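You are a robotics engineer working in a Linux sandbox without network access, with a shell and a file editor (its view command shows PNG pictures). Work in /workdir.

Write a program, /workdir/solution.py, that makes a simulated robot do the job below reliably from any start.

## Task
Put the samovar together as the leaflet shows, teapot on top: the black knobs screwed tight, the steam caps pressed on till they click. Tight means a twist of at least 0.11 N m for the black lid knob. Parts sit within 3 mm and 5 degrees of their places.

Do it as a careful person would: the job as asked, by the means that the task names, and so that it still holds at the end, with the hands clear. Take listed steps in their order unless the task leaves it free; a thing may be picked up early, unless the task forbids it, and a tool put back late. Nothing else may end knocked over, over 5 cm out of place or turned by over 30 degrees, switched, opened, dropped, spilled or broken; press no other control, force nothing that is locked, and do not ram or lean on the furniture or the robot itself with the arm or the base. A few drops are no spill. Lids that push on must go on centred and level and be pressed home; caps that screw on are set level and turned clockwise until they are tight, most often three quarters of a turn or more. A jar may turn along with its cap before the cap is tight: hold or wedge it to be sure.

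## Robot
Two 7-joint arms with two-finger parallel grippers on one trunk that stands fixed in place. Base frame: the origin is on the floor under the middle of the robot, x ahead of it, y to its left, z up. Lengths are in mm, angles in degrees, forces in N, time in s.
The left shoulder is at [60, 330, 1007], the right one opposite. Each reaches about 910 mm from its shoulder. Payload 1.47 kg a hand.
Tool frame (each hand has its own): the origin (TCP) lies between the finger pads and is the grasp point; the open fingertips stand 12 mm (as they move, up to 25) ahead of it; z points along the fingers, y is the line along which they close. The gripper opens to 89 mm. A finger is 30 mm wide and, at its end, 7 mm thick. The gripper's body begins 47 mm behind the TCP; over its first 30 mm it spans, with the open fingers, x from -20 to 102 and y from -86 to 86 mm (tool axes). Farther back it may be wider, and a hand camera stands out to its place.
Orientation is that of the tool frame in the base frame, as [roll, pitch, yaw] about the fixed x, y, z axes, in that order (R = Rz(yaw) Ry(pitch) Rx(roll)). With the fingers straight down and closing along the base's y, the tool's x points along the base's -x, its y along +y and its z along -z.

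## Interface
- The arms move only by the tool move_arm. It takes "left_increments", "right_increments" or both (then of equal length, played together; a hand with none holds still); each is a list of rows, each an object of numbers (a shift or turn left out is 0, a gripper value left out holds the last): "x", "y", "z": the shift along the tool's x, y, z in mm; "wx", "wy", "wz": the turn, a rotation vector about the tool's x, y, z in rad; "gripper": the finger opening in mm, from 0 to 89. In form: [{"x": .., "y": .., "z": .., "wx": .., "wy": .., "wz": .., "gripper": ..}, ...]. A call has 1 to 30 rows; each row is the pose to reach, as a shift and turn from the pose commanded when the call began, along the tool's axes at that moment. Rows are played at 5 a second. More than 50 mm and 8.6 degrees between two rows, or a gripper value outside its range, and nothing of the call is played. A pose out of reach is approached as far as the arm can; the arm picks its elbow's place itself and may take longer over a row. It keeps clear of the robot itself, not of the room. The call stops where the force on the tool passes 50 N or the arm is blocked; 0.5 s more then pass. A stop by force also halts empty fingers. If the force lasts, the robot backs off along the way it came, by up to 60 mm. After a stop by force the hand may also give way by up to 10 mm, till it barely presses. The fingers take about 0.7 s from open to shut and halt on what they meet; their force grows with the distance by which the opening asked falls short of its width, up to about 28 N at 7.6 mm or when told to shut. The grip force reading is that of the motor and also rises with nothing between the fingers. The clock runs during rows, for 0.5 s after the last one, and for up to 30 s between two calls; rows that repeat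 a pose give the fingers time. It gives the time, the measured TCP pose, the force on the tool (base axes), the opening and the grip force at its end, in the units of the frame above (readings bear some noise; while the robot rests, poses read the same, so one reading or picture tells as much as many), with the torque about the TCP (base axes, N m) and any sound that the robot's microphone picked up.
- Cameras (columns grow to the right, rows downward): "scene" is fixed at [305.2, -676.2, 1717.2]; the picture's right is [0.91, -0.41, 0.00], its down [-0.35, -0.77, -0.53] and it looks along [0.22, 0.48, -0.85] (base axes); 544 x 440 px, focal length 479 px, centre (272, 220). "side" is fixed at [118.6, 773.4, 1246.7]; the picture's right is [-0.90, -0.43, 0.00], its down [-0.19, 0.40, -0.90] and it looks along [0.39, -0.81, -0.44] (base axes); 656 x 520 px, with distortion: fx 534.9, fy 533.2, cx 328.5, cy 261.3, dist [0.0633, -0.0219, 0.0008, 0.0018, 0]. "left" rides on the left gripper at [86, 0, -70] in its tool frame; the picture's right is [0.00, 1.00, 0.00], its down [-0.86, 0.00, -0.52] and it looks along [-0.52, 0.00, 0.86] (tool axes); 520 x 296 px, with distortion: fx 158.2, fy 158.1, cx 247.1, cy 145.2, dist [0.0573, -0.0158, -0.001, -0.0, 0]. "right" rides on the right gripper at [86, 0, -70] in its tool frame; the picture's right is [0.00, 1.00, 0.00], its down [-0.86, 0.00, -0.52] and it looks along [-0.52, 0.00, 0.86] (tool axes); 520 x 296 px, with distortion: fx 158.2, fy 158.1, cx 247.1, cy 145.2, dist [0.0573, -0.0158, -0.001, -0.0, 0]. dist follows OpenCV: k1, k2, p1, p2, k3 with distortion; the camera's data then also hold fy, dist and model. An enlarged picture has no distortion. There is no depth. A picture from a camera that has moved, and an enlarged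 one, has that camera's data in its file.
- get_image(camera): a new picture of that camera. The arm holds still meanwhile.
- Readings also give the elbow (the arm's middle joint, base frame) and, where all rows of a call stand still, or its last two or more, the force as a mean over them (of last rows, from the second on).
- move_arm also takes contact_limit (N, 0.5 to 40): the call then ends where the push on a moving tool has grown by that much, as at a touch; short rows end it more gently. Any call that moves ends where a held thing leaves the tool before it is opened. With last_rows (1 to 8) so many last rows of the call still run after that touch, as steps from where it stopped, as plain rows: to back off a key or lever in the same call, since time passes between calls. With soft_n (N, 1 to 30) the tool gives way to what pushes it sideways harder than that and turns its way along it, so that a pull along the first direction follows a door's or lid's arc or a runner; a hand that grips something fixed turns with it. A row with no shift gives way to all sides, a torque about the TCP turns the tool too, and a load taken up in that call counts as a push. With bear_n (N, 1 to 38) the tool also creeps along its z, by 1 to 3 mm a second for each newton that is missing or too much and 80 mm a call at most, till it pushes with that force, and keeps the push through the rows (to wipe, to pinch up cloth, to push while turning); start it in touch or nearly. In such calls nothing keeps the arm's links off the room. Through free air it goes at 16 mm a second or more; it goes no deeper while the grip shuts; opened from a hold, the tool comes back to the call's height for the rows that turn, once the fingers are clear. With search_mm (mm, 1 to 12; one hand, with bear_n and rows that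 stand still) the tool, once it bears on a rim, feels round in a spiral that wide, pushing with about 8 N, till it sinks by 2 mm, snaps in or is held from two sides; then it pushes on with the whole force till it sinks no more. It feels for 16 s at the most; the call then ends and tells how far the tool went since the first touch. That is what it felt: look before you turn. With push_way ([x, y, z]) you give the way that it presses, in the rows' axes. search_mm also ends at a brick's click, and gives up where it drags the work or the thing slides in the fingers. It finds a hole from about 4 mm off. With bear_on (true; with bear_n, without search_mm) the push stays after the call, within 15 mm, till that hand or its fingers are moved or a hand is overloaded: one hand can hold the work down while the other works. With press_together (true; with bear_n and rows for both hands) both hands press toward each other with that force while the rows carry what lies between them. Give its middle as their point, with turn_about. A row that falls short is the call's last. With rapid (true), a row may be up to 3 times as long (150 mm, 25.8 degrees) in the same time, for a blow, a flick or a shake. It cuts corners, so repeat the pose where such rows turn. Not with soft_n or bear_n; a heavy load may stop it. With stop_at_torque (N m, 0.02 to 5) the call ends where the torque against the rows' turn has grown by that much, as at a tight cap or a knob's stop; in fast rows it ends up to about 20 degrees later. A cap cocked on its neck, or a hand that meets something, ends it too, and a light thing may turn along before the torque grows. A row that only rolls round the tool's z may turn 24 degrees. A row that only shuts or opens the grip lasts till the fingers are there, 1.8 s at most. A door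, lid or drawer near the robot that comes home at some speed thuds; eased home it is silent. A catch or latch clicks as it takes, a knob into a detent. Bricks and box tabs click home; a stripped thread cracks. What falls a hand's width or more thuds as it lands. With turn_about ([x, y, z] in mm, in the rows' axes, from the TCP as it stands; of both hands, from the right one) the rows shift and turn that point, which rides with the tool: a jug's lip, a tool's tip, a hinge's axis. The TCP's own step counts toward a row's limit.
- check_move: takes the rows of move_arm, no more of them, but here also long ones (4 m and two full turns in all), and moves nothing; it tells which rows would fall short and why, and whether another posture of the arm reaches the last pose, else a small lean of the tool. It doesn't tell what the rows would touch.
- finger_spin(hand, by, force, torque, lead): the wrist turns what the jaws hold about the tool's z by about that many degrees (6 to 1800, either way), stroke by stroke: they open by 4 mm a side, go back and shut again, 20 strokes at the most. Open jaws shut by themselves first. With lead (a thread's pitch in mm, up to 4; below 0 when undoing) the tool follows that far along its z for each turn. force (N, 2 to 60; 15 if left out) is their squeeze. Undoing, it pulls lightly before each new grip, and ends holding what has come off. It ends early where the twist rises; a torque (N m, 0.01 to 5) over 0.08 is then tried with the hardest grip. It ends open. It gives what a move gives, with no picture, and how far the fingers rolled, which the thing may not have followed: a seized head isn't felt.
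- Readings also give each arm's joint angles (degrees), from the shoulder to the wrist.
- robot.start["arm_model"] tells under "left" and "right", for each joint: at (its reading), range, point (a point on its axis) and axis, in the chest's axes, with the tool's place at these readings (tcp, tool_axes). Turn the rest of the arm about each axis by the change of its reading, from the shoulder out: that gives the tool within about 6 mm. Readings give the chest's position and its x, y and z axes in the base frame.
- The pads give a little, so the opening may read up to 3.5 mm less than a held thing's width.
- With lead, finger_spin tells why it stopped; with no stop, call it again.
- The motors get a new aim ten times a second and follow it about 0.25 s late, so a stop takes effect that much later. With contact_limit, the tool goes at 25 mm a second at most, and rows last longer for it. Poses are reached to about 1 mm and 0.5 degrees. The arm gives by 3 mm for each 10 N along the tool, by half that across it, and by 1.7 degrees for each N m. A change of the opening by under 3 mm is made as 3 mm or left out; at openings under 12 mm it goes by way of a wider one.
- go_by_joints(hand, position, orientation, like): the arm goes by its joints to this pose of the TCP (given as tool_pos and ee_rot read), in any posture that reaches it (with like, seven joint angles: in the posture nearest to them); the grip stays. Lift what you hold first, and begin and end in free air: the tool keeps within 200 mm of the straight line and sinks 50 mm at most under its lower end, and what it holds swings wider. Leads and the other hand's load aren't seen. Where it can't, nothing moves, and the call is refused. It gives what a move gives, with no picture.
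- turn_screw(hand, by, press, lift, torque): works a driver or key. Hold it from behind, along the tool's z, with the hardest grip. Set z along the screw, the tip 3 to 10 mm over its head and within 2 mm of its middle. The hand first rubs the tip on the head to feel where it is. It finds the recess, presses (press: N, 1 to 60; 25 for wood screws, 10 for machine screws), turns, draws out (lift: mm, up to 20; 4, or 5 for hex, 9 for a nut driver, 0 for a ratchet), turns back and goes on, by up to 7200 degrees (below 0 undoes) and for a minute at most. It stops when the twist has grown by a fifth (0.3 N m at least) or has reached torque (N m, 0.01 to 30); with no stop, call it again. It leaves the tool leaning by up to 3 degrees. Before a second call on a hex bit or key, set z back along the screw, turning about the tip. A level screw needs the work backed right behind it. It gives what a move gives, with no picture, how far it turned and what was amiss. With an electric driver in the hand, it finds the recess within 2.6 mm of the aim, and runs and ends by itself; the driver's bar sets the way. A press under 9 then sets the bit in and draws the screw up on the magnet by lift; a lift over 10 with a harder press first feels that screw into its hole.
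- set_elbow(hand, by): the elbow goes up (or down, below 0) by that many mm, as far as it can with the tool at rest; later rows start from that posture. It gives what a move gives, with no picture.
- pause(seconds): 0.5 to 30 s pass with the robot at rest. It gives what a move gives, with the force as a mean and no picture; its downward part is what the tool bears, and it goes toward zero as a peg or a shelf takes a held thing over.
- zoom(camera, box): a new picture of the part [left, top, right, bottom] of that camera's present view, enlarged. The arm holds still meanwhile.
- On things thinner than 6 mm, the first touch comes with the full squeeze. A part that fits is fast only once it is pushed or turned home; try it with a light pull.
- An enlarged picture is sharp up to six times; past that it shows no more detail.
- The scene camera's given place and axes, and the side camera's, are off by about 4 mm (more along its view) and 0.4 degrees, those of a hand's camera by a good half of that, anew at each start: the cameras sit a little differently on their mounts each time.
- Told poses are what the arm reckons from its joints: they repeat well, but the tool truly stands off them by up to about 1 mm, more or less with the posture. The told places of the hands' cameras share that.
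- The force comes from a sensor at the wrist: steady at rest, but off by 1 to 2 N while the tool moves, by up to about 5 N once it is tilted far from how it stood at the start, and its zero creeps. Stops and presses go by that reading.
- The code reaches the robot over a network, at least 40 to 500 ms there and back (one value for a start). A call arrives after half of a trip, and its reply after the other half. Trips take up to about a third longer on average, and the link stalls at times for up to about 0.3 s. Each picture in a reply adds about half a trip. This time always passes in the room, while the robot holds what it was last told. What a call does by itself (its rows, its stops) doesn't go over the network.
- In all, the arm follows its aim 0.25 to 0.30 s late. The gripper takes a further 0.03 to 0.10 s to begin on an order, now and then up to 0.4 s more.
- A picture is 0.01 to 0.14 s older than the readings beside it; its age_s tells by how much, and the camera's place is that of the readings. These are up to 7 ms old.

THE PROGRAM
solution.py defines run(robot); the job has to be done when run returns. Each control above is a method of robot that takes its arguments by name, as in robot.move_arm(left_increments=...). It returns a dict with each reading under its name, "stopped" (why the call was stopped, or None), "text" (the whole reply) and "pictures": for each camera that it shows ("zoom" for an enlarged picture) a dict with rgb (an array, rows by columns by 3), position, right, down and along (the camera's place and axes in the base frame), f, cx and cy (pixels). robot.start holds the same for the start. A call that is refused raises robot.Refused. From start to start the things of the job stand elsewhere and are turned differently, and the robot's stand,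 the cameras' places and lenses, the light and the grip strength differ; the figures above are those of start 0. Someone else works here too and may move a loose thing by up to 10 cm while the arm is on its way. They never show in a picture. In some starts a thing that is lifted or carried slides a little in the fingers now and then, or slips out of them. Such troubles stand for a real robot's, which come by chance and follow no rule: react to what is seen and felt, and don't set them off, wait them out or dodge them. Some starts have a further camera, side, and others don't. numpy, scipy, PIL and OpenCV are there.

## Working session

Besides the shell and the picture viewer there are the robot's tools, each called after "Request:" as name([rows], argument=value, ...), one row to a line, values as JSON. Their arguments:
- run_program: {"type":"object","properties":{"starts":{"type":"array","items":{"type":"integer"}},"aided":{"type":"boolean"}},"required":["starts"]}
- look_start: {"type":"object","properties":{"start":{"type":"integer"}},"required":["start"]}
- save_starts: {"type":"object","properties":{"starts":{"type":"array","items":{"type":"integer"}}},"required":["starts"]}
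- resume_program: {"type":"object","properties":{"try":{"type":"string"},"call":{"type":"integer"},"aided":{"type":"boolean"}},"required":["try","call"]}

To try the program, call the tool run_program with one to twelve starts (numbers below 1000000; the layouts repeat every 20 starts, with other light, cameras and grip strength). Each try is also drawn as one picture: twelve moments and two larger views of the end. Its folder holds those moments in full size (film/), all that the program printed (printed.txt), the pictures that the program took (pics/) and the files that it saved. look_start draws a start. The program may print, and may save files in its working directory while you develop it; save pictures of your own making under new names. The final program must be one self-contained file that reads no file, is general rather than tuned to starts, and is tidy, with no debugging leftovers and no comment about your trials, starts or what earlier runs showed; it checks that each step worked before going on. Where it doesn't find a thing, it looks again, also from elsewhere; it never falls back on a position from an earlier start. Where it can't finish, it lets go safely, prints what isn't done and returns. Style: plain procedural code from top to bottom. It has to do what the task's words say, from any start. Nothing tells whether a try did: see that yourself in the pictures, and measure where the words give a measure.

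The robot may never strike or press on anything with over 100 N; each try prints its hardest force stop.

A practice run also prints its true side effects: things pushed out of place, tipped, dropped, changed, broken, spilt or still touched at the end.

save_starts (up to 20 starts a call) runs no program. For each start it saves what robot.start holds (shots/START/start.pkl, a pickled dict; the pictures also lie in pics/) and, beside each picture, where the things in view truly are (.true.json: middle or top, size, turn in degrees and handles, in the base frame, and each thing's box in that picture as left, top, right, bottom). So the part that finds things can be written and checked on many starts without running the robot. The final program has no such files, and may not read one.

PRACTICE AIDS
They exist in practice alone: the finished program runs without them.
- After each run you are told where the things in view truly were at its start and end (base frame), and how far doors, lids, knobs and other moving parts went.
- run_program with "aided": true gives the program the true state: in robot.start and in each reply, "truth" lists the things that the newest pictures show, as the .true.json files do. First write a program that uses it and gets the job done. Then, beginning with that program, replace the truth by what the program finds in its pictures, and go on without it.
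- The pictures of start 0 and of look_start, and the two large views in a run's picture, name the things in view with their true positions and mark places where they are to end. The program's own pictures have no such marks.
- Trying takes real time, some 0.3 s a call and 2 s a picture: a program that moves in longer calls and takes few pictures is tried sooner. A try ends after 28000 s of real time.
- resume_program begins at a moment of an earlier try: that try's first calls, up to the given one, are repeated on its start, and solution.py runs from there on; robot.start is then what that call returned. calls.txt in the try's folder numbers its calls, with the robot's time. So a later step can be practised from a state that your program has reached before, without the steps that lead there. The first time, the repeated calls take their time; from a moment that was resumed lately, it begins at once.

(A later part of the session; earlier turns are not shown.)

```bash
cd /workdir; ls dev test; wc -l dev/*.py; cat build.sh; cat dev/a_geo.py dev/b_parts.py
```

```text
dev:
a_geo.py
b_parts.py
c_fit.py
d_arm.py
e_find.py
f_look.py
g_plan.py
h_work.py
hooks.py
i_fasten.py
load.py
mont.py
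old
rect.py
tools.py
y_job.py

test:
cal.py
cands.py
cstat.py
data.py
find.py
m1.py
m2.py
m3.py
m4.py
m5.py
m6.py
pan.py
plan.py
refine.py
sdata.py
see.py
see2.py
table.py
templates.py
  230 dev/a_geo.py
   74 dev/b_parts.py
  172 dev/c_fit.py
  245 dev/d_arm.py
  229 dev/e_find.py
   55 dev/f_look.py
  221 dev/g_plan.py
  132 dev/h_work.py
   55 dev/hooks.py
   79 dev/i_fasten.py
    3 dev/load.py
   16 dev/mont.py
   27 dev/rect.py
   66 dev/tools.py
   75 dev/y_job.py
 1679 total
#!/bin/bash
# build.sh [dev main]: with a dev main, the hooks are added
cd /workdir
if [ -n "$1" ]; then cat dev/[a-y]_*.py dev/tools.py dev/hooks.py "$1" > solution.py; else cat dev/[a-z]_*.py > solution.py; fi
python -m py_compile solution.py && wc -l solution.py
from itertools import islice
from types import SimpleNamespace

import cv2
import numpy as np
from scipy import ndimage
from scipy.optimize import least_squares
from scipy.spatial import Delaunay, cKDTree
from scipy.spatial.transform import Rotation


# ---------------------------------------------------------------- poses (4 x 4, mm, degrees)

def shift(x=0.0, y=0.0, z=0.0):
    pose = np.eye(4)
    pose[:3, 3] = x, y, z
    return pose


def turn(x=0.0, y=0.0, z=0.0):
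    pose = np.eye(4)
    pose[:3, :3] = Rotation.from_rotvec([x, y, z], degrees=True).as_matrix()
    return pose


def inverse(pose):
    return np.linalg.inv(pose)


def place(pose, points):
    return np.asarray(points, float) @ pose[:3, :3].T + pose[:3, 3]


def moved(pose, step):
    """The pose shifted by step[:3] and turned about its own origin by step[3:], in the outer axes."""
    result = turn(*step[3:]) @ pose
    result[:3, 3] = pose[:3, 3] + step[:3]
    return result


def raised(pose, height):
    return shift(z=height) @ pose


def swung(pose, point, angle):
    """The pose turned about the upright axis through a point."""
    return shift(*point) @ turn(z=angle) @ shift(*-point) @ pose


def difference(start, end):
    """The step that takes start to end."""
    rotation = Rotation.from_matrix(end[:3, :3] @ start[:3, :3].T).as_rotvec(degrees=True)
    return np.r_[end[:3, 3] - start[:3, 3], rotation]


def wrap(angle, period=360.0):
    return (angle + period / 2) % period - period / 2


def bearing(vector):
    return np.degrees(np.arctan2(vector[1], vector[0]))


def lean(pose):
    return np.degrees(np.arccos(np.clip(pose[2, 2], -1, 1)))


def length(vector):
    return float(np.linalg.norm(vector))


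# ---------------------------------------------------------------- solids

GRID = 5


def solid(outline, depth, at, colour):
    """An anticlockwise outline, spun about z (depth None) or drawn out along z over depth."""
    outline = np.array(outline, float)
    corner = outline.min(0) - 1
    size = np.ceil((outline.max(0) + 1 - corner) * GRID).astype(int)
    filled = np.zeros(size[::-1], np.uint8)
    cv2.fillPoly(filled, [np.round(((outline - corner) * GRID - 0.5) * 16).astype(np.int32)], 1, shift=4)
    return {"outline": outline, "depth": depth, "at": np.eye(4) if at is None else at,
            "colour": colour, "corner": corner, "filled": filled > 0}


def lathe(colour, outline, at=None):
    return solid(outline, None, at, colour)


def prism(colour, outline, low, high, at=None):
    return solid(outline, (low, high), at, colour)


def block(colour, x, y, z, at=None):
    return prism(colour, [(x[0], y[0]), (x[1], y[0]), (x[1], y[1]), (x[0], y[1])], *z, at)


def rods(colour, path, radius):
    result = []
    for start, end in zip(np.array(path[:-1], float), np.array(path[1:], float)):
        span = length(end - start)
        at = shift(*start) @ turn(z=bearing(end - start)) @ turn(y=np.degrees(np.arccos((end - start)[2] / span)))
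        result.append(lathe(colour, [(0, 0), (radius, 0), (radius, span), (0, span)], at))
        result[-1]["open ends"] = True
    return result


def posed(solids, pose):
    return [dict(item, at=pose @ item["at"]) for item in solids]


def inside(item, points):
    """Which of the points, given in the solid's own frame, lie in it."""
    if item["depth"] is None:
        first, second, within = np.hypot(points[..., 0], points[..., 1]), points[..., 2], True
    else:
        first, second = points[..., 0], points[..., 1]
        within = (points[..., 2] > item["depth"][0]) & (points[..., 2] < item["depth"][1])
    rows, columns = item["filled"].shape
    column = np.clip((first - item["corner"][0]) * GRID, 0, columns - 1).astype(int)
    row = np.clip((second - item["corner"][1]) * GRID, 0, rows - 1).astype(int)
    return item["filled"][row, column] & within


def bounds(item):
    low, high = item["outline"].min(0), item["outline"].max(0)
    if item["depth"] is None:
        return np.array([-high[0], -high[0], low[1]]), np.array([high[0], high[0], high[1]])
    return np.r_[low, item["depth"][0]], np.r_[high, item["depth"][1]]


def hidden(solids, points, eye):
    """Which points the solids hide from the eye."""
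    result = np.zeros(len(points), bool)
    for item in solids:
        back = inverse(item["at"])
        start = place(back, points)
        way = place(back, eye) - start
        span = np.linalg.norm(way, axis=1)
        way = way / span[:, None] + 1e-9
        low, high = bounds(item)
        enter = np.minimum((low - start) / way, (high - start) / way).max(1).clip(0.7)
        leave = np.minimum(np.maximum((low - start) / way, (high - start) / way).min(1), span)
        rays = np.flatnonzero((leave > enter) & ~result)
        if len(rays):
            steps = np.linspace(0, 1, int((leave - enter)[rays].max() / 0.8) + 2)
            along = enter[rays, None] + (leave - enter)[rays, None] * steps
            result[rays] = inside(item, start[rays, None] + along[..., None] * way[rays, None]).any(1)
    return result


def stretch(start, end, spacing):
    count = max(1, int(round(length(end - start) / spacing)))
    return start + (end - start) * ((np.arange(count) + 0.5) / count)[:, None]


def ring(radius, height, spacing):
    angles = np.linspace(0, 2 * np.pi, max(8, int(2 * np.pi * radius / spacing)), endpoint=False)
    return np.column_stack([radius * np.cos(angles), radius * np.sin(angles), np.full(len(angles), height)])


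def outward(outline):
    sides = np.roll(outline, -1, axis=0) - outline
    return np.column_stack([sides[:, 1], -sides[:, 0]]) / np.linalg.norm(sides, axis=1)[:, None]


def lathe_edges(item, eye, spacing):
    outline, normals = item["outline"], outward(item["outline"])
    for index, (radius, height) in enumerate(outline):
        before, after = normals[index - 1], normals[index]
        if radius > 0 and not item.get("open ends"):
            points = ring(radius, height, spacing)
            radial = points * [1, 1, 0] / radius
            first, second = radial * before[0] + [0, 0, before[1]], radial * after[0] + [0, 0, after[1]]
            facing = [((eye - points) * normal).sum(1) > 0 for normal in (first, second)]
            keep = (facing[0] | facing[1]) if before @ after < 0.82 else (facing[0] ^ facing[1])
            yield points[keep], np.cross([0, 0, 1], radial)[keep], (first + second)[keep]
        next_radius, next_height = outline[(index + 1) % len(outline)]
        if after[0] > 0.05:
            cosine = (radius - after[1] * (eye[2] - height) / after[0]) / max(length(eye[:2]), 1e-6)
            for side in (1, -1) if abs(cosine) < 1 else ():
                angle = np.arctan2(eye[1], eye[0]) + side * np.arccos(cosine)
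                radial = np.array([np.cos(angle), np.sin(angle), 0])
                start, end = radial * radius + [0, 0, height], radial * next_radius + [0, 0, next_height]
                yield stretch(start, end, spacing), end - start, radial * after[0] + [0, 0, after[1]]


def prism_edges(item, spacing):
    outline, normals = item["outline"], outward(item["outline"])
    for index, corner in enumerate(outline):
        start, end = np.r_[corner, item["depth"][0]], np.r_[corner, item["depth"][1]]
        yield stretch(start, end, spacing), end - start, np.r_[normals[index - 1] + normals[index], 0]
        for height, side in zip(item["depth"], (-1, 1)):
            start, end = np.r_[corner, height], np.r_[outline[(index + 1) % len(outline)], height]
            yield stretch(start, end, spacing), end - start, np.r_[normals[index], side]


def visible_edges(solids, eye, spacing, screens=()):
    """Points on the edges and outlines that the eye sees, and the edges' directions there."""
    points, ways, lifted = [], [], []
    for item in solids:
        spun = item["depth"] is None
        own_eye = place(inverse(item["at"]), eye)
        for spots, way, out in lathe_edges(item, own_eye, spacing) if spun else prism_edges(item, spacing):
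            out = out / np.linalg.norm(out, axis=-1, keepdims=True)
            way = way / np.linalg.norm(way, axis=-1, keepdims=True)
            points.append(place(item["at"], spots))
            lifted.append(place(item["at"], spots + 0.4 * out))
            ways.append(np.broadcast_to(way, spots.shape) @ item["at"][:3, :3].T)
    points, ways, lifted = np.vstack(points), np.vstack(ways), np.vstack(lifted)
    seen = ~hidden(list(solids) + list(screens), lifted, eye)
    return points[seen], ways[seen]


def surface(solids, spacing):
    """Points spread over the solids' surfaces."""
    points = []
    for item in solids:
        outline = item["outline"]
        rim = np.vstack([outline] + [stretch(a, b, spacing) for a, b in zip(outline, np.roll(outline, -1, axis=0))])
        if item["depth"] is None:
            spots = [ring(radius, height, spacing) for radius, height in rim if radius > 0]
        else:
            low, high = item["depth"]
            heights = np.linspace(low, high, int((high - low) / spacing) + 2)
            spots = [np.column_stack([rim, np.full(len(rim), height)]) for height in heights]
        points.append(place(item["at"], np.vstack(spots)))
    return np.vstack(points)


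# ---------------------------------------------------------------- the parts; z = 0 is where each stands

ALONG_X = turn(y=90)
UPRIGHT_XZ = turn(x=90)

TAP_AT = shift(-107.9, 0, 0)
STUDS = [shift(0, 48, 0), shift(0, -48, 0)]
VENTS = [shift(48, 0, 0), shift(-48, 0, 0)]

BOILER = [
    lathe("brass", [(0, 36.5), (42, 36.5), (29, 45.5), (29, 58.5), (48, 65), (62.5, 79), (71.3, 99), (72, 120),
                    (70.5, 145), (63.8, 171), (65, 172), (65, 175), (61.3, 175), (60.4, 172), (67, 145), (67, 99),
                    (62, 85), (48, 73), (35, 70), (24.5, 70), (24.5, 100), (28.5, 109.7), (25.9, 109.7), (22.4, 103),
                    (22.4, 70), (0, 70)]),
    lathe("brass", [(0, 67.5), (8, 67.5), (11.9, 71.4), (11.9, 99.4), (8.9, 99.4), (7.3, 97.8), (7.3, 75.2),
                    (0, 75.2)], TAP_AT),
    *rods("brass", [(-74, 0, 85.5), (-97, 0, 85.5)], 6.9),
    *rods("brass", [(-119, 0, 85.5), (-133, 0, 84.5), (-138.6, 0, 78.3), (-141, 0, 61)], 4.9),
    block("brass", (-54.3, 54.3), (-54.3, 54.3), (32.6, 36.5)),
    block("brass", (-54.3, 54.3), (-54.3, 54.3), (9.5, 12.6)),
    block("brass", (-52.8, -25.9), (-52.8, 52.8), (12.6, 32.6)),
    block("brass", (25.9, 52.8), (-52.8, 52.8), (12.6, 32.6)),
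    *[item for x in (44, -44) for y in (44, -44) for item in rods("brass", [(x, y, 0), (x, y, 9.5)], 7)],
    *[item for side in (90, -90) for item in rods("brown", [(-21, side, 149), (21, side, 149)], 7)],
]

SHAPES = {
    "boiler": BOILER,
    "plug": [lathe("brass", [(0, 0), (5.6, 0), (6.9, 1.3), (6.9, 24), (11, 24), (11, 26.8), (5, 29), (0, 29)]),
             prism("black", [(-4.5, 28.6), (4.5, 28.6), (16.6, 37.6), (18, 49.8), (9, 57.8), (-9, 57.8), (-18, 49.8),
                             (-16.6, 37.6)], -4.9, 4.9, UPRIGHT_XZ)],
    "pan": [block("black", (-63.8, 18.4), (-25.3, 25.3), (0, 2.1)),
            block("black", (-63.8, 18.4), (-25.3, -23.4), (2.1, 18.2)),
            block("black", (-63.8, 18.4), (23.4, 25.3), (2.1, 18.2)),
            block("black", (-63.8, -61.5), (-23.4, 23.4), (2.1, 18.2)),
            block("brass", (18.4, 21.3), (-29.8, 29.8), (0, 18.7)),
            *rods("brass", [(21.3, 0, 9.6), (43.4, 0, 9.6)], 3.7),
            lathe("black", [(0, 43.4), (5.8, 43.4), (8.2, 46.6), (8.2, 61.4), (5.6, 64.3), (0, 64.3)],
                  shift(z=9.6) @ ALONG_X)],
    "tube": [lathe("copper", [(20.6, 0), (21.85, 0), (21.85, 145), (20.6, 145)])],
    "basket": [lathe("black", [(0, 0), (15.8, 0), (18.6, 3), (18.6, 100.2), (21.4, 100.2), (21.4, 112.1),
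                               (16.8, 112.1), (16.8, 3), (0, 3)])],
    "lid": [lathe("brass", [(55, 0), (57.4, 0), (57.4, 7), (65.9, 7), (65.9, 9), (48, 10.5), (26.9, 11), (25.9, 30),
                            (22.3, 30), (22.3, 8.3), (55, 7)]),
            *[lathe("steel", [(0, 10), (3, 10), (3, 19.8), (1.9, 21.2), (0, 21.2)], at) for at in STUDS],
            *[lathe("brass", [(0, 10), (4, 10), (4, 17.9), (2.9, 19.1), (0, 19.1)], at) for at in VENTS]],
    "knob": [lathe("black", [(0, 0), (6.9, 0), (6.9, 10.8), (11.5, 13.8), (11.5, 23.8), (8, 26.8), (0, 26.8)])],
    "cap": [lathe("copper", [(0, 0), (8, 0), (8, 11.7), (3.7, 14.8), (0, 14.8)])],
    "crown": [lathe("brass", [(22.3, 0), (25.9, 0), (25.9, 28), (35.7, 35.6), (42.5, 49.9), (38.9, 49.9),
                              (30.9, 40.9), (30.9, 36), (22.3, 36)])],
    "teapot": [lathe("green", [(0, 0), (28.8, 0), (28.8, 6.2), (37.6, 14.2), (41.2, 24), (41.1, 33), (37, 43.8),
                               (27.5, 52.9), (27.5, 62.9), (25.2, 62.9), (25.2, 49), (0, 49)]),
               *rods("green", [(42, 0, 25), (54.2, 0, 32.7)], 6),
               *rods("green", [(54.2, 0, 32.7), (58.6, 0, 47.1)], 4.9),
               *rods("green", [(58.6, 0, 47.1), (67.6, 0, 57)], 3.7),
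               *rods("green", [(-36, 0, 45.6), (-55.9, 0, 49.7), (-63.5, 0, 45.2), (-65.5, 0, 37), (-63.7, 0, 29.6),
                               (-58.6, 0, 25.9), (-43, 0, 22)], 3.8)],
    "strainer": [lathe("steel", [(0, 0), (19, 0), (23.2, 4.9), (23.2, 33.9), (26.45, 33.9), (26.45, 43.9),
                                 (21.8, 43.9), (21, 5), (0, 2)])],
    "teapot lid": [lathe("green", [(0, 0), (19.2, 0), (20.5, 6.8), (26.4, 6.8), (26.4, 8.8), (18, 11), (5.1, 13.5),
                                   (0, 13.5)]),
                   lathe("black", [(0, 13.5), (5.1, 13.5), (7.95, 17.7), (7.95, 26.7), (5, 29.7), (0, 29.7)])],
    "ring": [lathe("brown", [(7, 0), (21, 0), (21, 16), (7, 16)])],
    "leaflet": [prism("paper", [(0, 0), (193, 0), (135, 265)], -210, 210, UPRIGHT_XZ)],
}

CLOUDS = {name: surface(solids, 12 if name == "leaflet" else 5) for name, solids in SHAPES.items()}
HEIGHTS = {name: cloud[:, 2].max() for name, cloud in CLOUDS.items()}

# A thing looks the same after 1 / symmetry of a turn.
ROUND = 24
SYMMETRY = dict.fromkeys(SHAPES, ROUND) | {"boiler": 1, "pan": 1, "teapot": 1, "leaflet": 1, "plug": 2, "lid": 2}
```

```bash
cd /workdir; cat dev/c_fit.py dev/d_arm.py
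```

```text
# ---------------------------------------------------------------- fitting shapes to pictures

def project(view, points):
    """Pixel places (column, row) of points, and their depths."""
    local = place(inverse(view["camera"]), points)
    depth = local[..., 2]
    x, y = local[..., 0] / np.maximum(depth, 1), local[..., 1] / np.maximum(depth, 1)
    if view.get("dist") is not None:
        k1, k2, p1, p2, _ = view["dist"]
        square = np.minimum(x * x + y * y, 4)
        radial = 1 + k1 * square + k2 * square ** 2
        x, y = (x * radial + 2 * p1 * x * y + p2 * (square + 2 * x * x),
                y * radial + p1 * (square + 2 * y * y) + 2 * p2 * x * y)
    return np.stack([view["cx"] + view["f"] * x, view["cy"] + view.get("fy", view["f"]) * y], -1) - 0.5, depth


def in_picture(view, pixels, margin=0):
    rows, columns = view["rgb"].shape[:2]
    return ((pixels >= margin) & (pixels <= np.array([columns, rows]) - 1 - margin)).all(-1)


def sample(image, pixels):
    flat = pixels.reshape(-1, 2).astype(np.float32)
    flat = np.vstack([flat, np.zeros((-len(flat) % 512, 2), np.float32)]).reshape(-1, 512, 2)
    values = cv2.remap(image, flat, None, cv2.INTER_LINEAR)
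    return values.reshape(-1, *image.shape[2:])[:pixels[..., 0].size].reshape(pixels.shape[:-1] + image.shape[2:])


def slopes(view):
    """The picture's colour slopes along its columns and rows, in units of its grain."""
    if "slopes" not in view:
        image = cv2.GaussianBlur(np.sqrt(view["rgb"].astype(np.float32) + 8), (0, 0), 1.0)
        both = cv2.Sobel(image, cv2.CV_32F, 1, 0), cv2.Sobel(image, cv2.CV_32F, 0, 1)
        grain = max(float(np.percentile(np.linalg.norm(both[0], axis=2), 40)), 0.12)
        view["slopes"] = both[0] / grain, both[1] / grain
    return view["slopes"]


def edge_strength(view, pixels, normals):
    """How clearly (0 to 1) an edge with the given normal runs through each pixel."""
    by_column, by_row = (sample(image, pixels) for image in slopes(view))
    across = np.linalg.norm(by_column * normals[..., :1] + by_row * normals[..., 1:], axis=-1)
    along = np.linalg.norm(by_row * normals[..., :1] - by_column * normals[..., 1:], axis=-1)
    return np.maximum(across - along, 0)


def edges_in_view(view, solids, pose, screens=(), spacing=5.0):
    """The visible edge points of solids at a pose (own frame), with their pixels and picture normals."""
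    back = inverse(pose)
    eye = place(back, view["camera"][:3, 3])
    middle = solids[0]["at"][:3, 3] + [0, 0, bounds(solids[0])[1][2]]
    points, ways = visible_edges(solids, eye, spacing * length(eye - middle) / view["f"], posed(screens, back))
    pixels, depth = project(view, place(pose, points))
    way = project(view, place(pose, points + 0.2 * ways))[0] - pixels
    size = np.linalg.norm(way, axis=1)
    keep = (depth > 20) & (size > 0.04 * view["f"] / np.maximum(depth, 20)) & in_picture(view, pixels, 3)
    return points[keep], pixels[keep], (way[:, ::-1] * [1, -1])[keep] / size[keep, None]


def match_edges(view, pixels, normals, reach):
    """For each expected edge pixel, the offset along its normal of the edge in the picture, and a weight."""
    offsets = np.arange(-reach, reach + 0.25, 0.5)
    spots = pixels[:, None] + offsets[:, None] * normals[:, None]
    along = normals[:, None, ::-1] * [1, -1]
    strength = sum(edge_strength(view, spots + step * along, normals[:, None]) for step in (-1.5, 0, 1.5)) / 3
    middle = strength[:, 1:-1]
    peaks = (middle >= strength[:, :-2]) & (middle > strength[:, 2:])
    merit = peaks * middle / (middle + 4) * np.exp(-(offsets[1:-1] / reach) ** 2)
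    best, each = merit.argmax(1) + 1, np.arange(len(pixels))
    before, top, after = strength[each, best - 1], strength[each, best], strength[each, best + 1]
    fine = (0.25 * (before - after) / np.minimum(before - 2 * top + after, -1e-6)).clip(-0.25, 0.25)
    return offsets[best] + fine, (merit.max(1) > 0) * top ** 2 / (top ** 2 + 9)


def best_slide(view, pixels, normals, reach):
    """The slide in the picture, up to reach pixels, that lays the expected edges on real ones; and its merit."""
    if "edge maps" not in view:
        rows, columns = view["rgb"].shape[:2]
        grid = np.stack(np.meshgrid(np.arange(columns), np.arange(rows)), -1)
        maps = [edge_strength(view, grid, np.array([np.cos(angle), np.sin(angle)], np.float32))
                for angle in np.arange(8) * np.pi / 8]
        view["edge maps"] = [cv2.GaussianBlur(each ** 2 / (each ** 2 + 16), (0, 0), 1.2) for each in maps]
    reach = int(reach) + 1
    maps = [np.pad(each, reach) for each in view["edge maps"]]
    kinds = np.round(np.arctan2(normals[:, 1], normals[:, 0]) / (np.pi / 8)).astype(int) % 8
    total = np.zeros((2 * reach + 1, 2 * reach + 1), np.float32)
    for kind, (column, row) in zip(kinds, np.round(pixels).astype(int)):
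        total += maps[kind][row:row + 2 * reach + 1, column:column + 2 * reach + 1]
    row, column = np.unravel_index(total.argmax(), total.shape)
    return np.array([column, row]) - reach, total.max() / max(len(pixels), 30)


def adjust(views, solids, poses_of, freedom, screens=(), reaches=(7, 5, 3.5, 2.5, 2.5)):
    """Find the values for which poses_of(values), one pose of the solids for each view, lays them on their
    edges. freedom: how far from zero each value is likely to be. Gives the values and the share of edges found."""
    freedom = np.array(freedom, float)
    nudges = np.diag(freedom)[freedom > 0]
    scaled, share = np.zeros(len(nudges)), 0.0
    for reach in reaches:
        poses = poses_of(scaled @ nudges)
        nudged = [poses_of(scaled @ nudges + 0.01 * nudge) for nudge in nudges]
        effects, offsets, weights = [], [], []
        for index, view in enumerate(views):
            points, pixels, normals = edges_in_view(view, solids, poses[index], screens)
            if len(points) < 12:
                continue
            offset, weight = match_edges(view, pixels, normals, reach)
            slides = np.array([project(view, place(each[index], points))[0] - pixels for each in nudged])
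            effects.append((slides * normals).sum(2).T * 100)
            offsets.append(offset)
            weights.append(weight)
        if not effects:
            return scaled @ nudges, 0.0
        effect, offset, weight = np.vstack(effects), np.concatenate(offsets), np.concatenate(weights)
        step = np.zeros(len(nudges))
        for _ in range(6):
            trust = weight / (1 + ((offset - effect @ step) / (0.3 * reach)) ** 2) ** 2 / 4
            step = np.linalg.solve(effect.T @ (effect * trust[:, None]) + np.eye(len(step)),
                                   effect.T @ (offset * trust) - scaled)
        scaled = scaled + step
        share = float((weight * (abs(offset - effect @ step) < 1.3)).mean())
    return scaled @ nudges, share


def fit(view, solids, pose, freedom, screens=(), search=0.0, about=None):
    """Lay solids on their edges in a picture. freedom: how far the pose may be off along and about the axes of
    the frame about; search: how far (mm) to look round first. Gives the pose and the share of edges found."""
    about = shift(*pose[:3, 3]) if about is None else about
    first = np.zeros(6)

    def varied(step):
        return about @ moved(np.eye(4), first + step) @ inverse(about) @ pose

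    if search:
        points, pixels, normals = edges_in_view(view, solids, pose, screens)
        if len(points) < 12:
            return pose, 0.0
        middle = place(pose, points.mean(0))
        pixel, depth = project(view, middle)
        slide = best_slide(view, pixels, normals, search * view["f"] / depth)[0]
        effect = (project(view, middle + (about[:3, :3] * freedom[:3]).T * 0.01)[0] - pixel).T * 100
        first[:3] = np.linalg.solve(effect.T @ effect + np.eye(3) * 0.1, effect.T @ slide) * freedom[:3]
    step, share = adjust([view], solids, lambda values: [varied(values)], freedom, screens)
    return varied(step), share


def fit_mount(views, boiler, screens=()):
    """From views of the boiler from several sides: how the camera really sits on its mount, and the boiler."""
    cameras = [view["camera"] for view in views]
    found = [fit(view, BOILER, boiler, (5, 5, 2, 0, 0, 1), screens, search=12)[0] for view in views]

    def poses_of(values):
        mount, pose = moved(np.eye(4), values[:6]), moved(boiler, np.r_[values[6:9], 0, 0, values[9]])
        return [camera @ inverse(camera @ mount) @ shift(*slack) @ pose
                for camera, slack in zip(cameras, values[10:].reshape(-1, 3))]

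    freedom = np.r_[[2.5] * 3, [0.25] * 3, 20, 20, 5, 3, [0.3] * (3 * len(views))]
    rough = np.zeros(len(freedom))
    marks = [(0, 0, 175), (-110, 0, 100), (0, 0, 100)]

    def misses(values):
        poses = poses_of(np.r_[values * freedom[:10], rough[10:]])
        pixels = [project(view, place(pose, marks))[0] - project(view, place(seen, marks))[0]
                  for view, pose, seen in zip(views, poses, found)]
        return np.r_[np.ravel(pixels) / 2, values]

    rough[:10] = least_squares(misses, np.zeros(10), loss="soft_l1").x * freedom[:10]
    step, share = adjust(views, BOILER, lambda values: poses_of(rough + values), freedom, screens)
    values = rough + step
    return moved(np.eye(4), values[:6]), moved(boiler, np.r_[values[6:9], 0, 0, values[9]]), share


# ---------------------------------------------------------------- the arms

HANDS = ("left", "right")
AHEAD, UP = np.array([1.0, 0.0, 0.0]), np.array([0.0, 0.0, 1.0])
UPPER_ARM, FOREARM, WRIST_OFFSET, HAND_LENGTH = 297.7, 351.2, 76.0, 247.0
SHORTEST, LONGEST = 215.0, 638.0
WIDEST = 89.0

cell = SimpleNamespace()


class Trouble(Exception):
    """A step did not go as planned."""


def downward(azimuth, tilt=0.0):
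    """The fingers down, the camera toward the azimuth; a positive tilt raises the camera."""
    return turn(z=azimuth) @ turn(x=180) @ turn(y=tilt)


def fingertip(opening):
    return float(np.interp(opening, [0, 15, 30, 50, 70, 89], [24.5, 25.6, 25.2, 23.0, 18.8, 12.4]))


def note(reply):
    for hand, arm in cell.arms.items():
        arm.pose = shift(*reply[hand + "_tool_pos"])
        arm.pose[:3, :3] = Rotation.from_euler("xyz", reply[hand + "_ee_rot"], degrees=True).as_matrix()
        arm.opening, arm.joints = reply[hand + "_opening"], np.array(reply[hand + "_joint angles"], float)
        arm.force = np.array(reply.get(hand + "_mean force", reply[hand + "_contact_force"]), float)
        arm.torque = np.array(reply[hand + "_torque"], float)
    cell.heard += str(reply.get("heard") or "")
    return reply


def between(start, end, stride=40.0, angle=8.0):
    step = difference(start, end)
    count = max(1, int(np.ceil(max(length(step[:3]) / stride, length(step[3:]) / angle))))
    return [moved(start, step * (index + 1) / count) for index in range(count)]


def play(arm, corners, stride=40.0, opening=None, **options):
    """Send the tool straight from pose to pose, until something stops it. Gives the last reply."""
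    poses = [pose for start, end in zip([arm.aim] + corners, corners) for pose in between(start, end, stride)]
    for first in range(0, len(poses), 20):
        rows = []
        for pose in poses[first:first + 20]:
            step = difference(np.eye(4), inverse(arm.aim) @ pose)
            rows.append(dict(zip(("x", "y", "z", "wx", "wy", "wz"), np.r_[step[:3], np.radians(step[3:])].tolist())))
            if opening is not None:
                rows[-1]["gripper"] = float(opening)
        reply = note(cell.robot.move_arm(**{arm.hand + "_increments": rows}, **options))
        miss = difference(pose, arm.pose)
        if reply["stopped"] or abs(miss).max() > 15:
            arm.aim = arm.pose
            break
        if "contact_limit" in options:
            arm.aim = pose
        else:
            arm.aim = moved(pose, 0.4 * miss) if abs(miss).max() < 1.2 else arm.pose
    return reply


def glide(arm, *corners, **options):
    """A move through free air."""
    reply = play(arm, [*corners, corners[-1]], **options)
    if not reply["stopped"] and 1.5 < abs(difference(corners[-1], arm.pose)).max() < 15:
        reply = play(arm, [corners[-1]] * 2)
    if reply["stopped"] or abs(difference(corners[-1], arm.pose)).max() > 4:
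        raise Trouble(f"the {arm.hand} hand did not arrive: {reply['stopped'] or 'it fell short'}")


def fingers(arm, opening):
    rows = [{"gripper": float(min(opening, WIDEST))}]
    return note(cell.robot.move_arm(**{arm.hand + "_increments": rows}))


# ---------------------------------------------------------------- reach and room

def posture(arm, pose):
    """The wrist's distance from the shoulder, its roll and bend, and places along the wrist and forearm."""
    axis = pose[:3, 2]
    flange = pose[:3, 3] - HAND_LENGTH * axis
    side = flange - arm.shoulder - ((flange - arm.shoulder) @ axis) * axis
    side /= length(side)
    wrist = flange - WRIST_OFFSET * side
    span = length(wrist - arm.shoulder)
    way = (wrist - arm.shoulder) / span
    rise = (UP - way[2] * way) / length(UP - way[2] * way)
    along = (UPPER_ARM ** 2 - FOREARM ** 2 + span ** 2) / (2 * span)
    elbow = arm.shoulder + along * way + np.sqrt(max(UPPER_ARM ** 2 - along ** 2, 0)) * rise
    roll = np.degrees(np.arccos(np.clip(side @ pose[:3, 0], -1, 1)))
    bend = np.degrees(np.arctan2((wrist - elbow) @ side, (wrist - elbow) @ axis))
    return span, roll, bend, np.vstack([flange, np.linspace(wrist, elbow, 8)])


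def strain(arm, pose):
    """What a pose costs the arm: nothing in the middle of its range, endless outside it."""
    span, roll, bend, _ = posture(arm, pose)
    if not SHORTEST <= span <= LONGEST or roll > 163 or bend < 5 or pose[0, 3] < 170:
        return np.inf
    return max(span - 570, 0) / 12 + max(290 - span, 0) / 12 + max(roll - 130, 0) / 6 + max(35 - bend, 0) / 5


def hand_boxes(opening):
    """The gripper in the tool frame, as boxes (x, y and z from and to) and how far each is rounded out."""
    tip, half = fingertip(opening), opening / 2
    finger = [(-15, 15, half, half + 7, tip - 40, tip, 0),
              (-8, 8, half + 7, half + 12, tip - 40, tip - 9, 0),
              (-18, 18, half + 2, half + 24, tip - 56, tip - 38, 0),
              (-8, 8, 12, min(88, half + 54), -92, tip - 52, 0)]
    body = [(-24, 24, -56, 56, -80, -47, 0), (-38, 38, -45, 45, -155, -80, 0), (-57, -30, -20, 20, -120, -80, 0),
            (38, 85, -20, 20, -130, -90, 0), (93, 93, -12, 12, -85, -85, 20), (0, 0, 0, 0, -255, -190, 45)]
    return np.array(finger + [(a, b, -d, -c, *rest) for a, b, c, d, *rest in finger] + body, float)


def box_gap(pose, boxes, balls):
    """How far the boxes at a pose are from the nearest of the balls (x, y, z, radius), up to 30 mm."""
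    low, high, rounding = boxes[:, 0:6:2], boxes[:, 1:6:2], boxes[:, 6]
    local = (balls[:, :3] - pose[:3, 3]) @ pose[:3, :3]
    near = ((local > low.min(0) - 50) & (local < high.max(0) + 50)).all(1)
    beyond = np.maximum(low - local[near, None], local[near, None] - high)
    gaps = np.linalg.norm(beyond.clip(0), axis=2) + beyond.max(2).clip(None, 0) - rounding - balls[near, 3:]
    return gaps.min(initial=30.0)


def extent(pose, boxes, way):
    """How far along a direction the boxes at a pose reach."""
    local = way @ pose[:3, :3]
    return way @ pose[:3, 3] + (np.maximum(boxes[:, 0:6:2] * local, boxes[:, 1:6:2] * local).sum(1) + boxes[:, 6]).max()


def table_gap(pose, boxes):
    """How far the boxes are from the table's top and from the wall behind it."""
    return min(-extent(pose, boxes, -UP) - cell.table, cell.wall - extent(pose, boxes, AHEAD))


def part_box(name):
    return np.r_[np.column_stack([CLOUDS[name].min(0), CLOUDS[name].max(0)]).ravel(), 0][None]


def balls_of(name, pose, radius=0.0):
    return np.column_stack([place(pose, CLOUDS[name]), np.full(len(CLOUDS[name]), radius)])


def others(*without):
    return [thing for thing in cell.things if thing.pose is not None and all(thing is not each for each in without)]


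def scenery(*without):
    """Small balls all over what stands about; larger ones where its place is known less well."""
    balls = [balls_of(thing.name, thing.pose, 0 if thing.fitted else 6) for thing in others(*without)]
    return np.vstack(balls + [np.zeros((1, 4))])


def arm_gap(arm, pose, opening, balls):
    joints = posture(arm, pose)[3]
    tall = balls[balls[:, 2] > joints[:, 2].min() - 100]
    forearm = np.linalg.norm(tall[:, None, :3] - joints, axis=2).min(initial=200) - 62
    return min(box_gap(pose, hand_boxes(opening), balls), forearm)


def free_gap(arm, pose, opening, balls):
    """How far the arm and its load are from the table and the balls."""
    gaps = [arm_gap(arm, pose, opening, balls), table_gap(pose, hand_boxes(opening))]
    if arm.load:
        box = part_box(arm.load.name)
        gaps += [box_gap(pose @ arm.hold, box, balls), table_gap(pose @ arm.hold, box)]
    return min(gaps)


# ---------------------------------------------------------------- travelling

def to_polar(arm, pose):
    """Distance and heading from the shoulder, height, and the tool's spin and lean as seen from there."""
    offset = pose[:3, 3] - arm.shoulder
    local = turn(z=-bearing(offset)) @ pose @ turn(x=180)
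    swing = np.cross(UP, local[:3, 2])
    swing *= lean(local) / max(length(swing), 1e-9)
    return np.r_[length(offset[:2]), bearing(offset), pose[2, 3], bearing((turn(*-swing) @ local)[:3, 0]), swing[:2]]


def from_polar(arm, values):
    """The pose for such values, drawn in or pushed out to where the arm reaches."""
    distance, heading, height, spin = values[:4]
    for _ in range(6):
        pose = (shift(*arm.shoulder[:2], height) @ turn(z=heading) @ shift(x=distance) @ turn(*values[4:])
                @ downward(spin))
        span = posture(arm, pose)[0]
        if SHORTEST <= span <= LONGEST:
            break
        distance += np.clip(span, SHORTEST + 2, LONGEST - 2) - span
    return pose


def routes(arm, goal):
    """Ways to a goal round the shoulder: the low ones first, then higher ones and ones nearer the robot."""
    ends = to_polar(arm, arm.pose), to_polar(arm, goal)
    roll = arm.joints[6] * np.sign(arm.shoulder[1])
    ends[0][3] = roll + wrap(ends[0][3] - roll)
    lowest = min(end[2] for end in ends)
    for height in [lowest] + [level for level in cell.table + np.arange(110, 520, 45) if level > lowest + 15]:
        for distance in (np.inf, 480, 340):
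            over = [np.r_[end[:2], max(end[2], height), end[3:]] for end in ends]
            near = [np.r_[min(end[0], distance), end[1:]] for end in over]
            corners = [ends[0], over[0], near[0], near[1], over[1], ends[1]]
            poses = []
            for start, end in zip(corners, corners[1:]):
                step = end - start
                far = length([step[0], np.radians(step[1]) * max(start[0], end[0]), step[2]])
                count = int(np.ceil(max(far / 32, length([step[1] + step[3], *step[4:]]) / 7) - 0.01))
                poses += [from_polar(arm, start + step * (index + 1) / count) for index in range(count)]
            yield poses[:-1] + [goal]


def travel(arm, goal, opening=None):
    """Bring the tool to a pose on a way that keeps clear of everything; the other arm makes room first."""
    for other in cell.arms.values():
        if other is not arm and cell.working is other:
            park(other)
    cell.working = arm
    balls, wide = scenery(arm.load), max(arm.opening, opening or 0)
    wanted = min(25, *(free_gap(arm, end, wide, balls) - 1 for end in (arm.pose, goal)))
    best, best_gap = None, min(wanted, 8) - 3
    for poses in routes(arm, goal):
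        gap = wanted
        for pose in poses[:-1]:
            gap = min(gap, free_gap(arm, pose, wide, balls)) if posture(arm, pose)[0] < LONGEST + 3 else -np.inf
            if gap <= best_gap:
                break
        if gap > best_gap:
            best, best_gap = poses, gap
        if gap == wanted:
            break
    if best is None:
        raise Trouble(f"there is no free way for the {arm.hand} hand")
    glide(arm, *best, opening=opening)


def park(arm):
    side = np.sign(arm.shoulder[1])
    travel(arm, shift(arm.shoulder[0] + 190, arm.shoulder[1] + side * 190, cell.table + 360) @ downward(side * 130))
    cell.working = None
```

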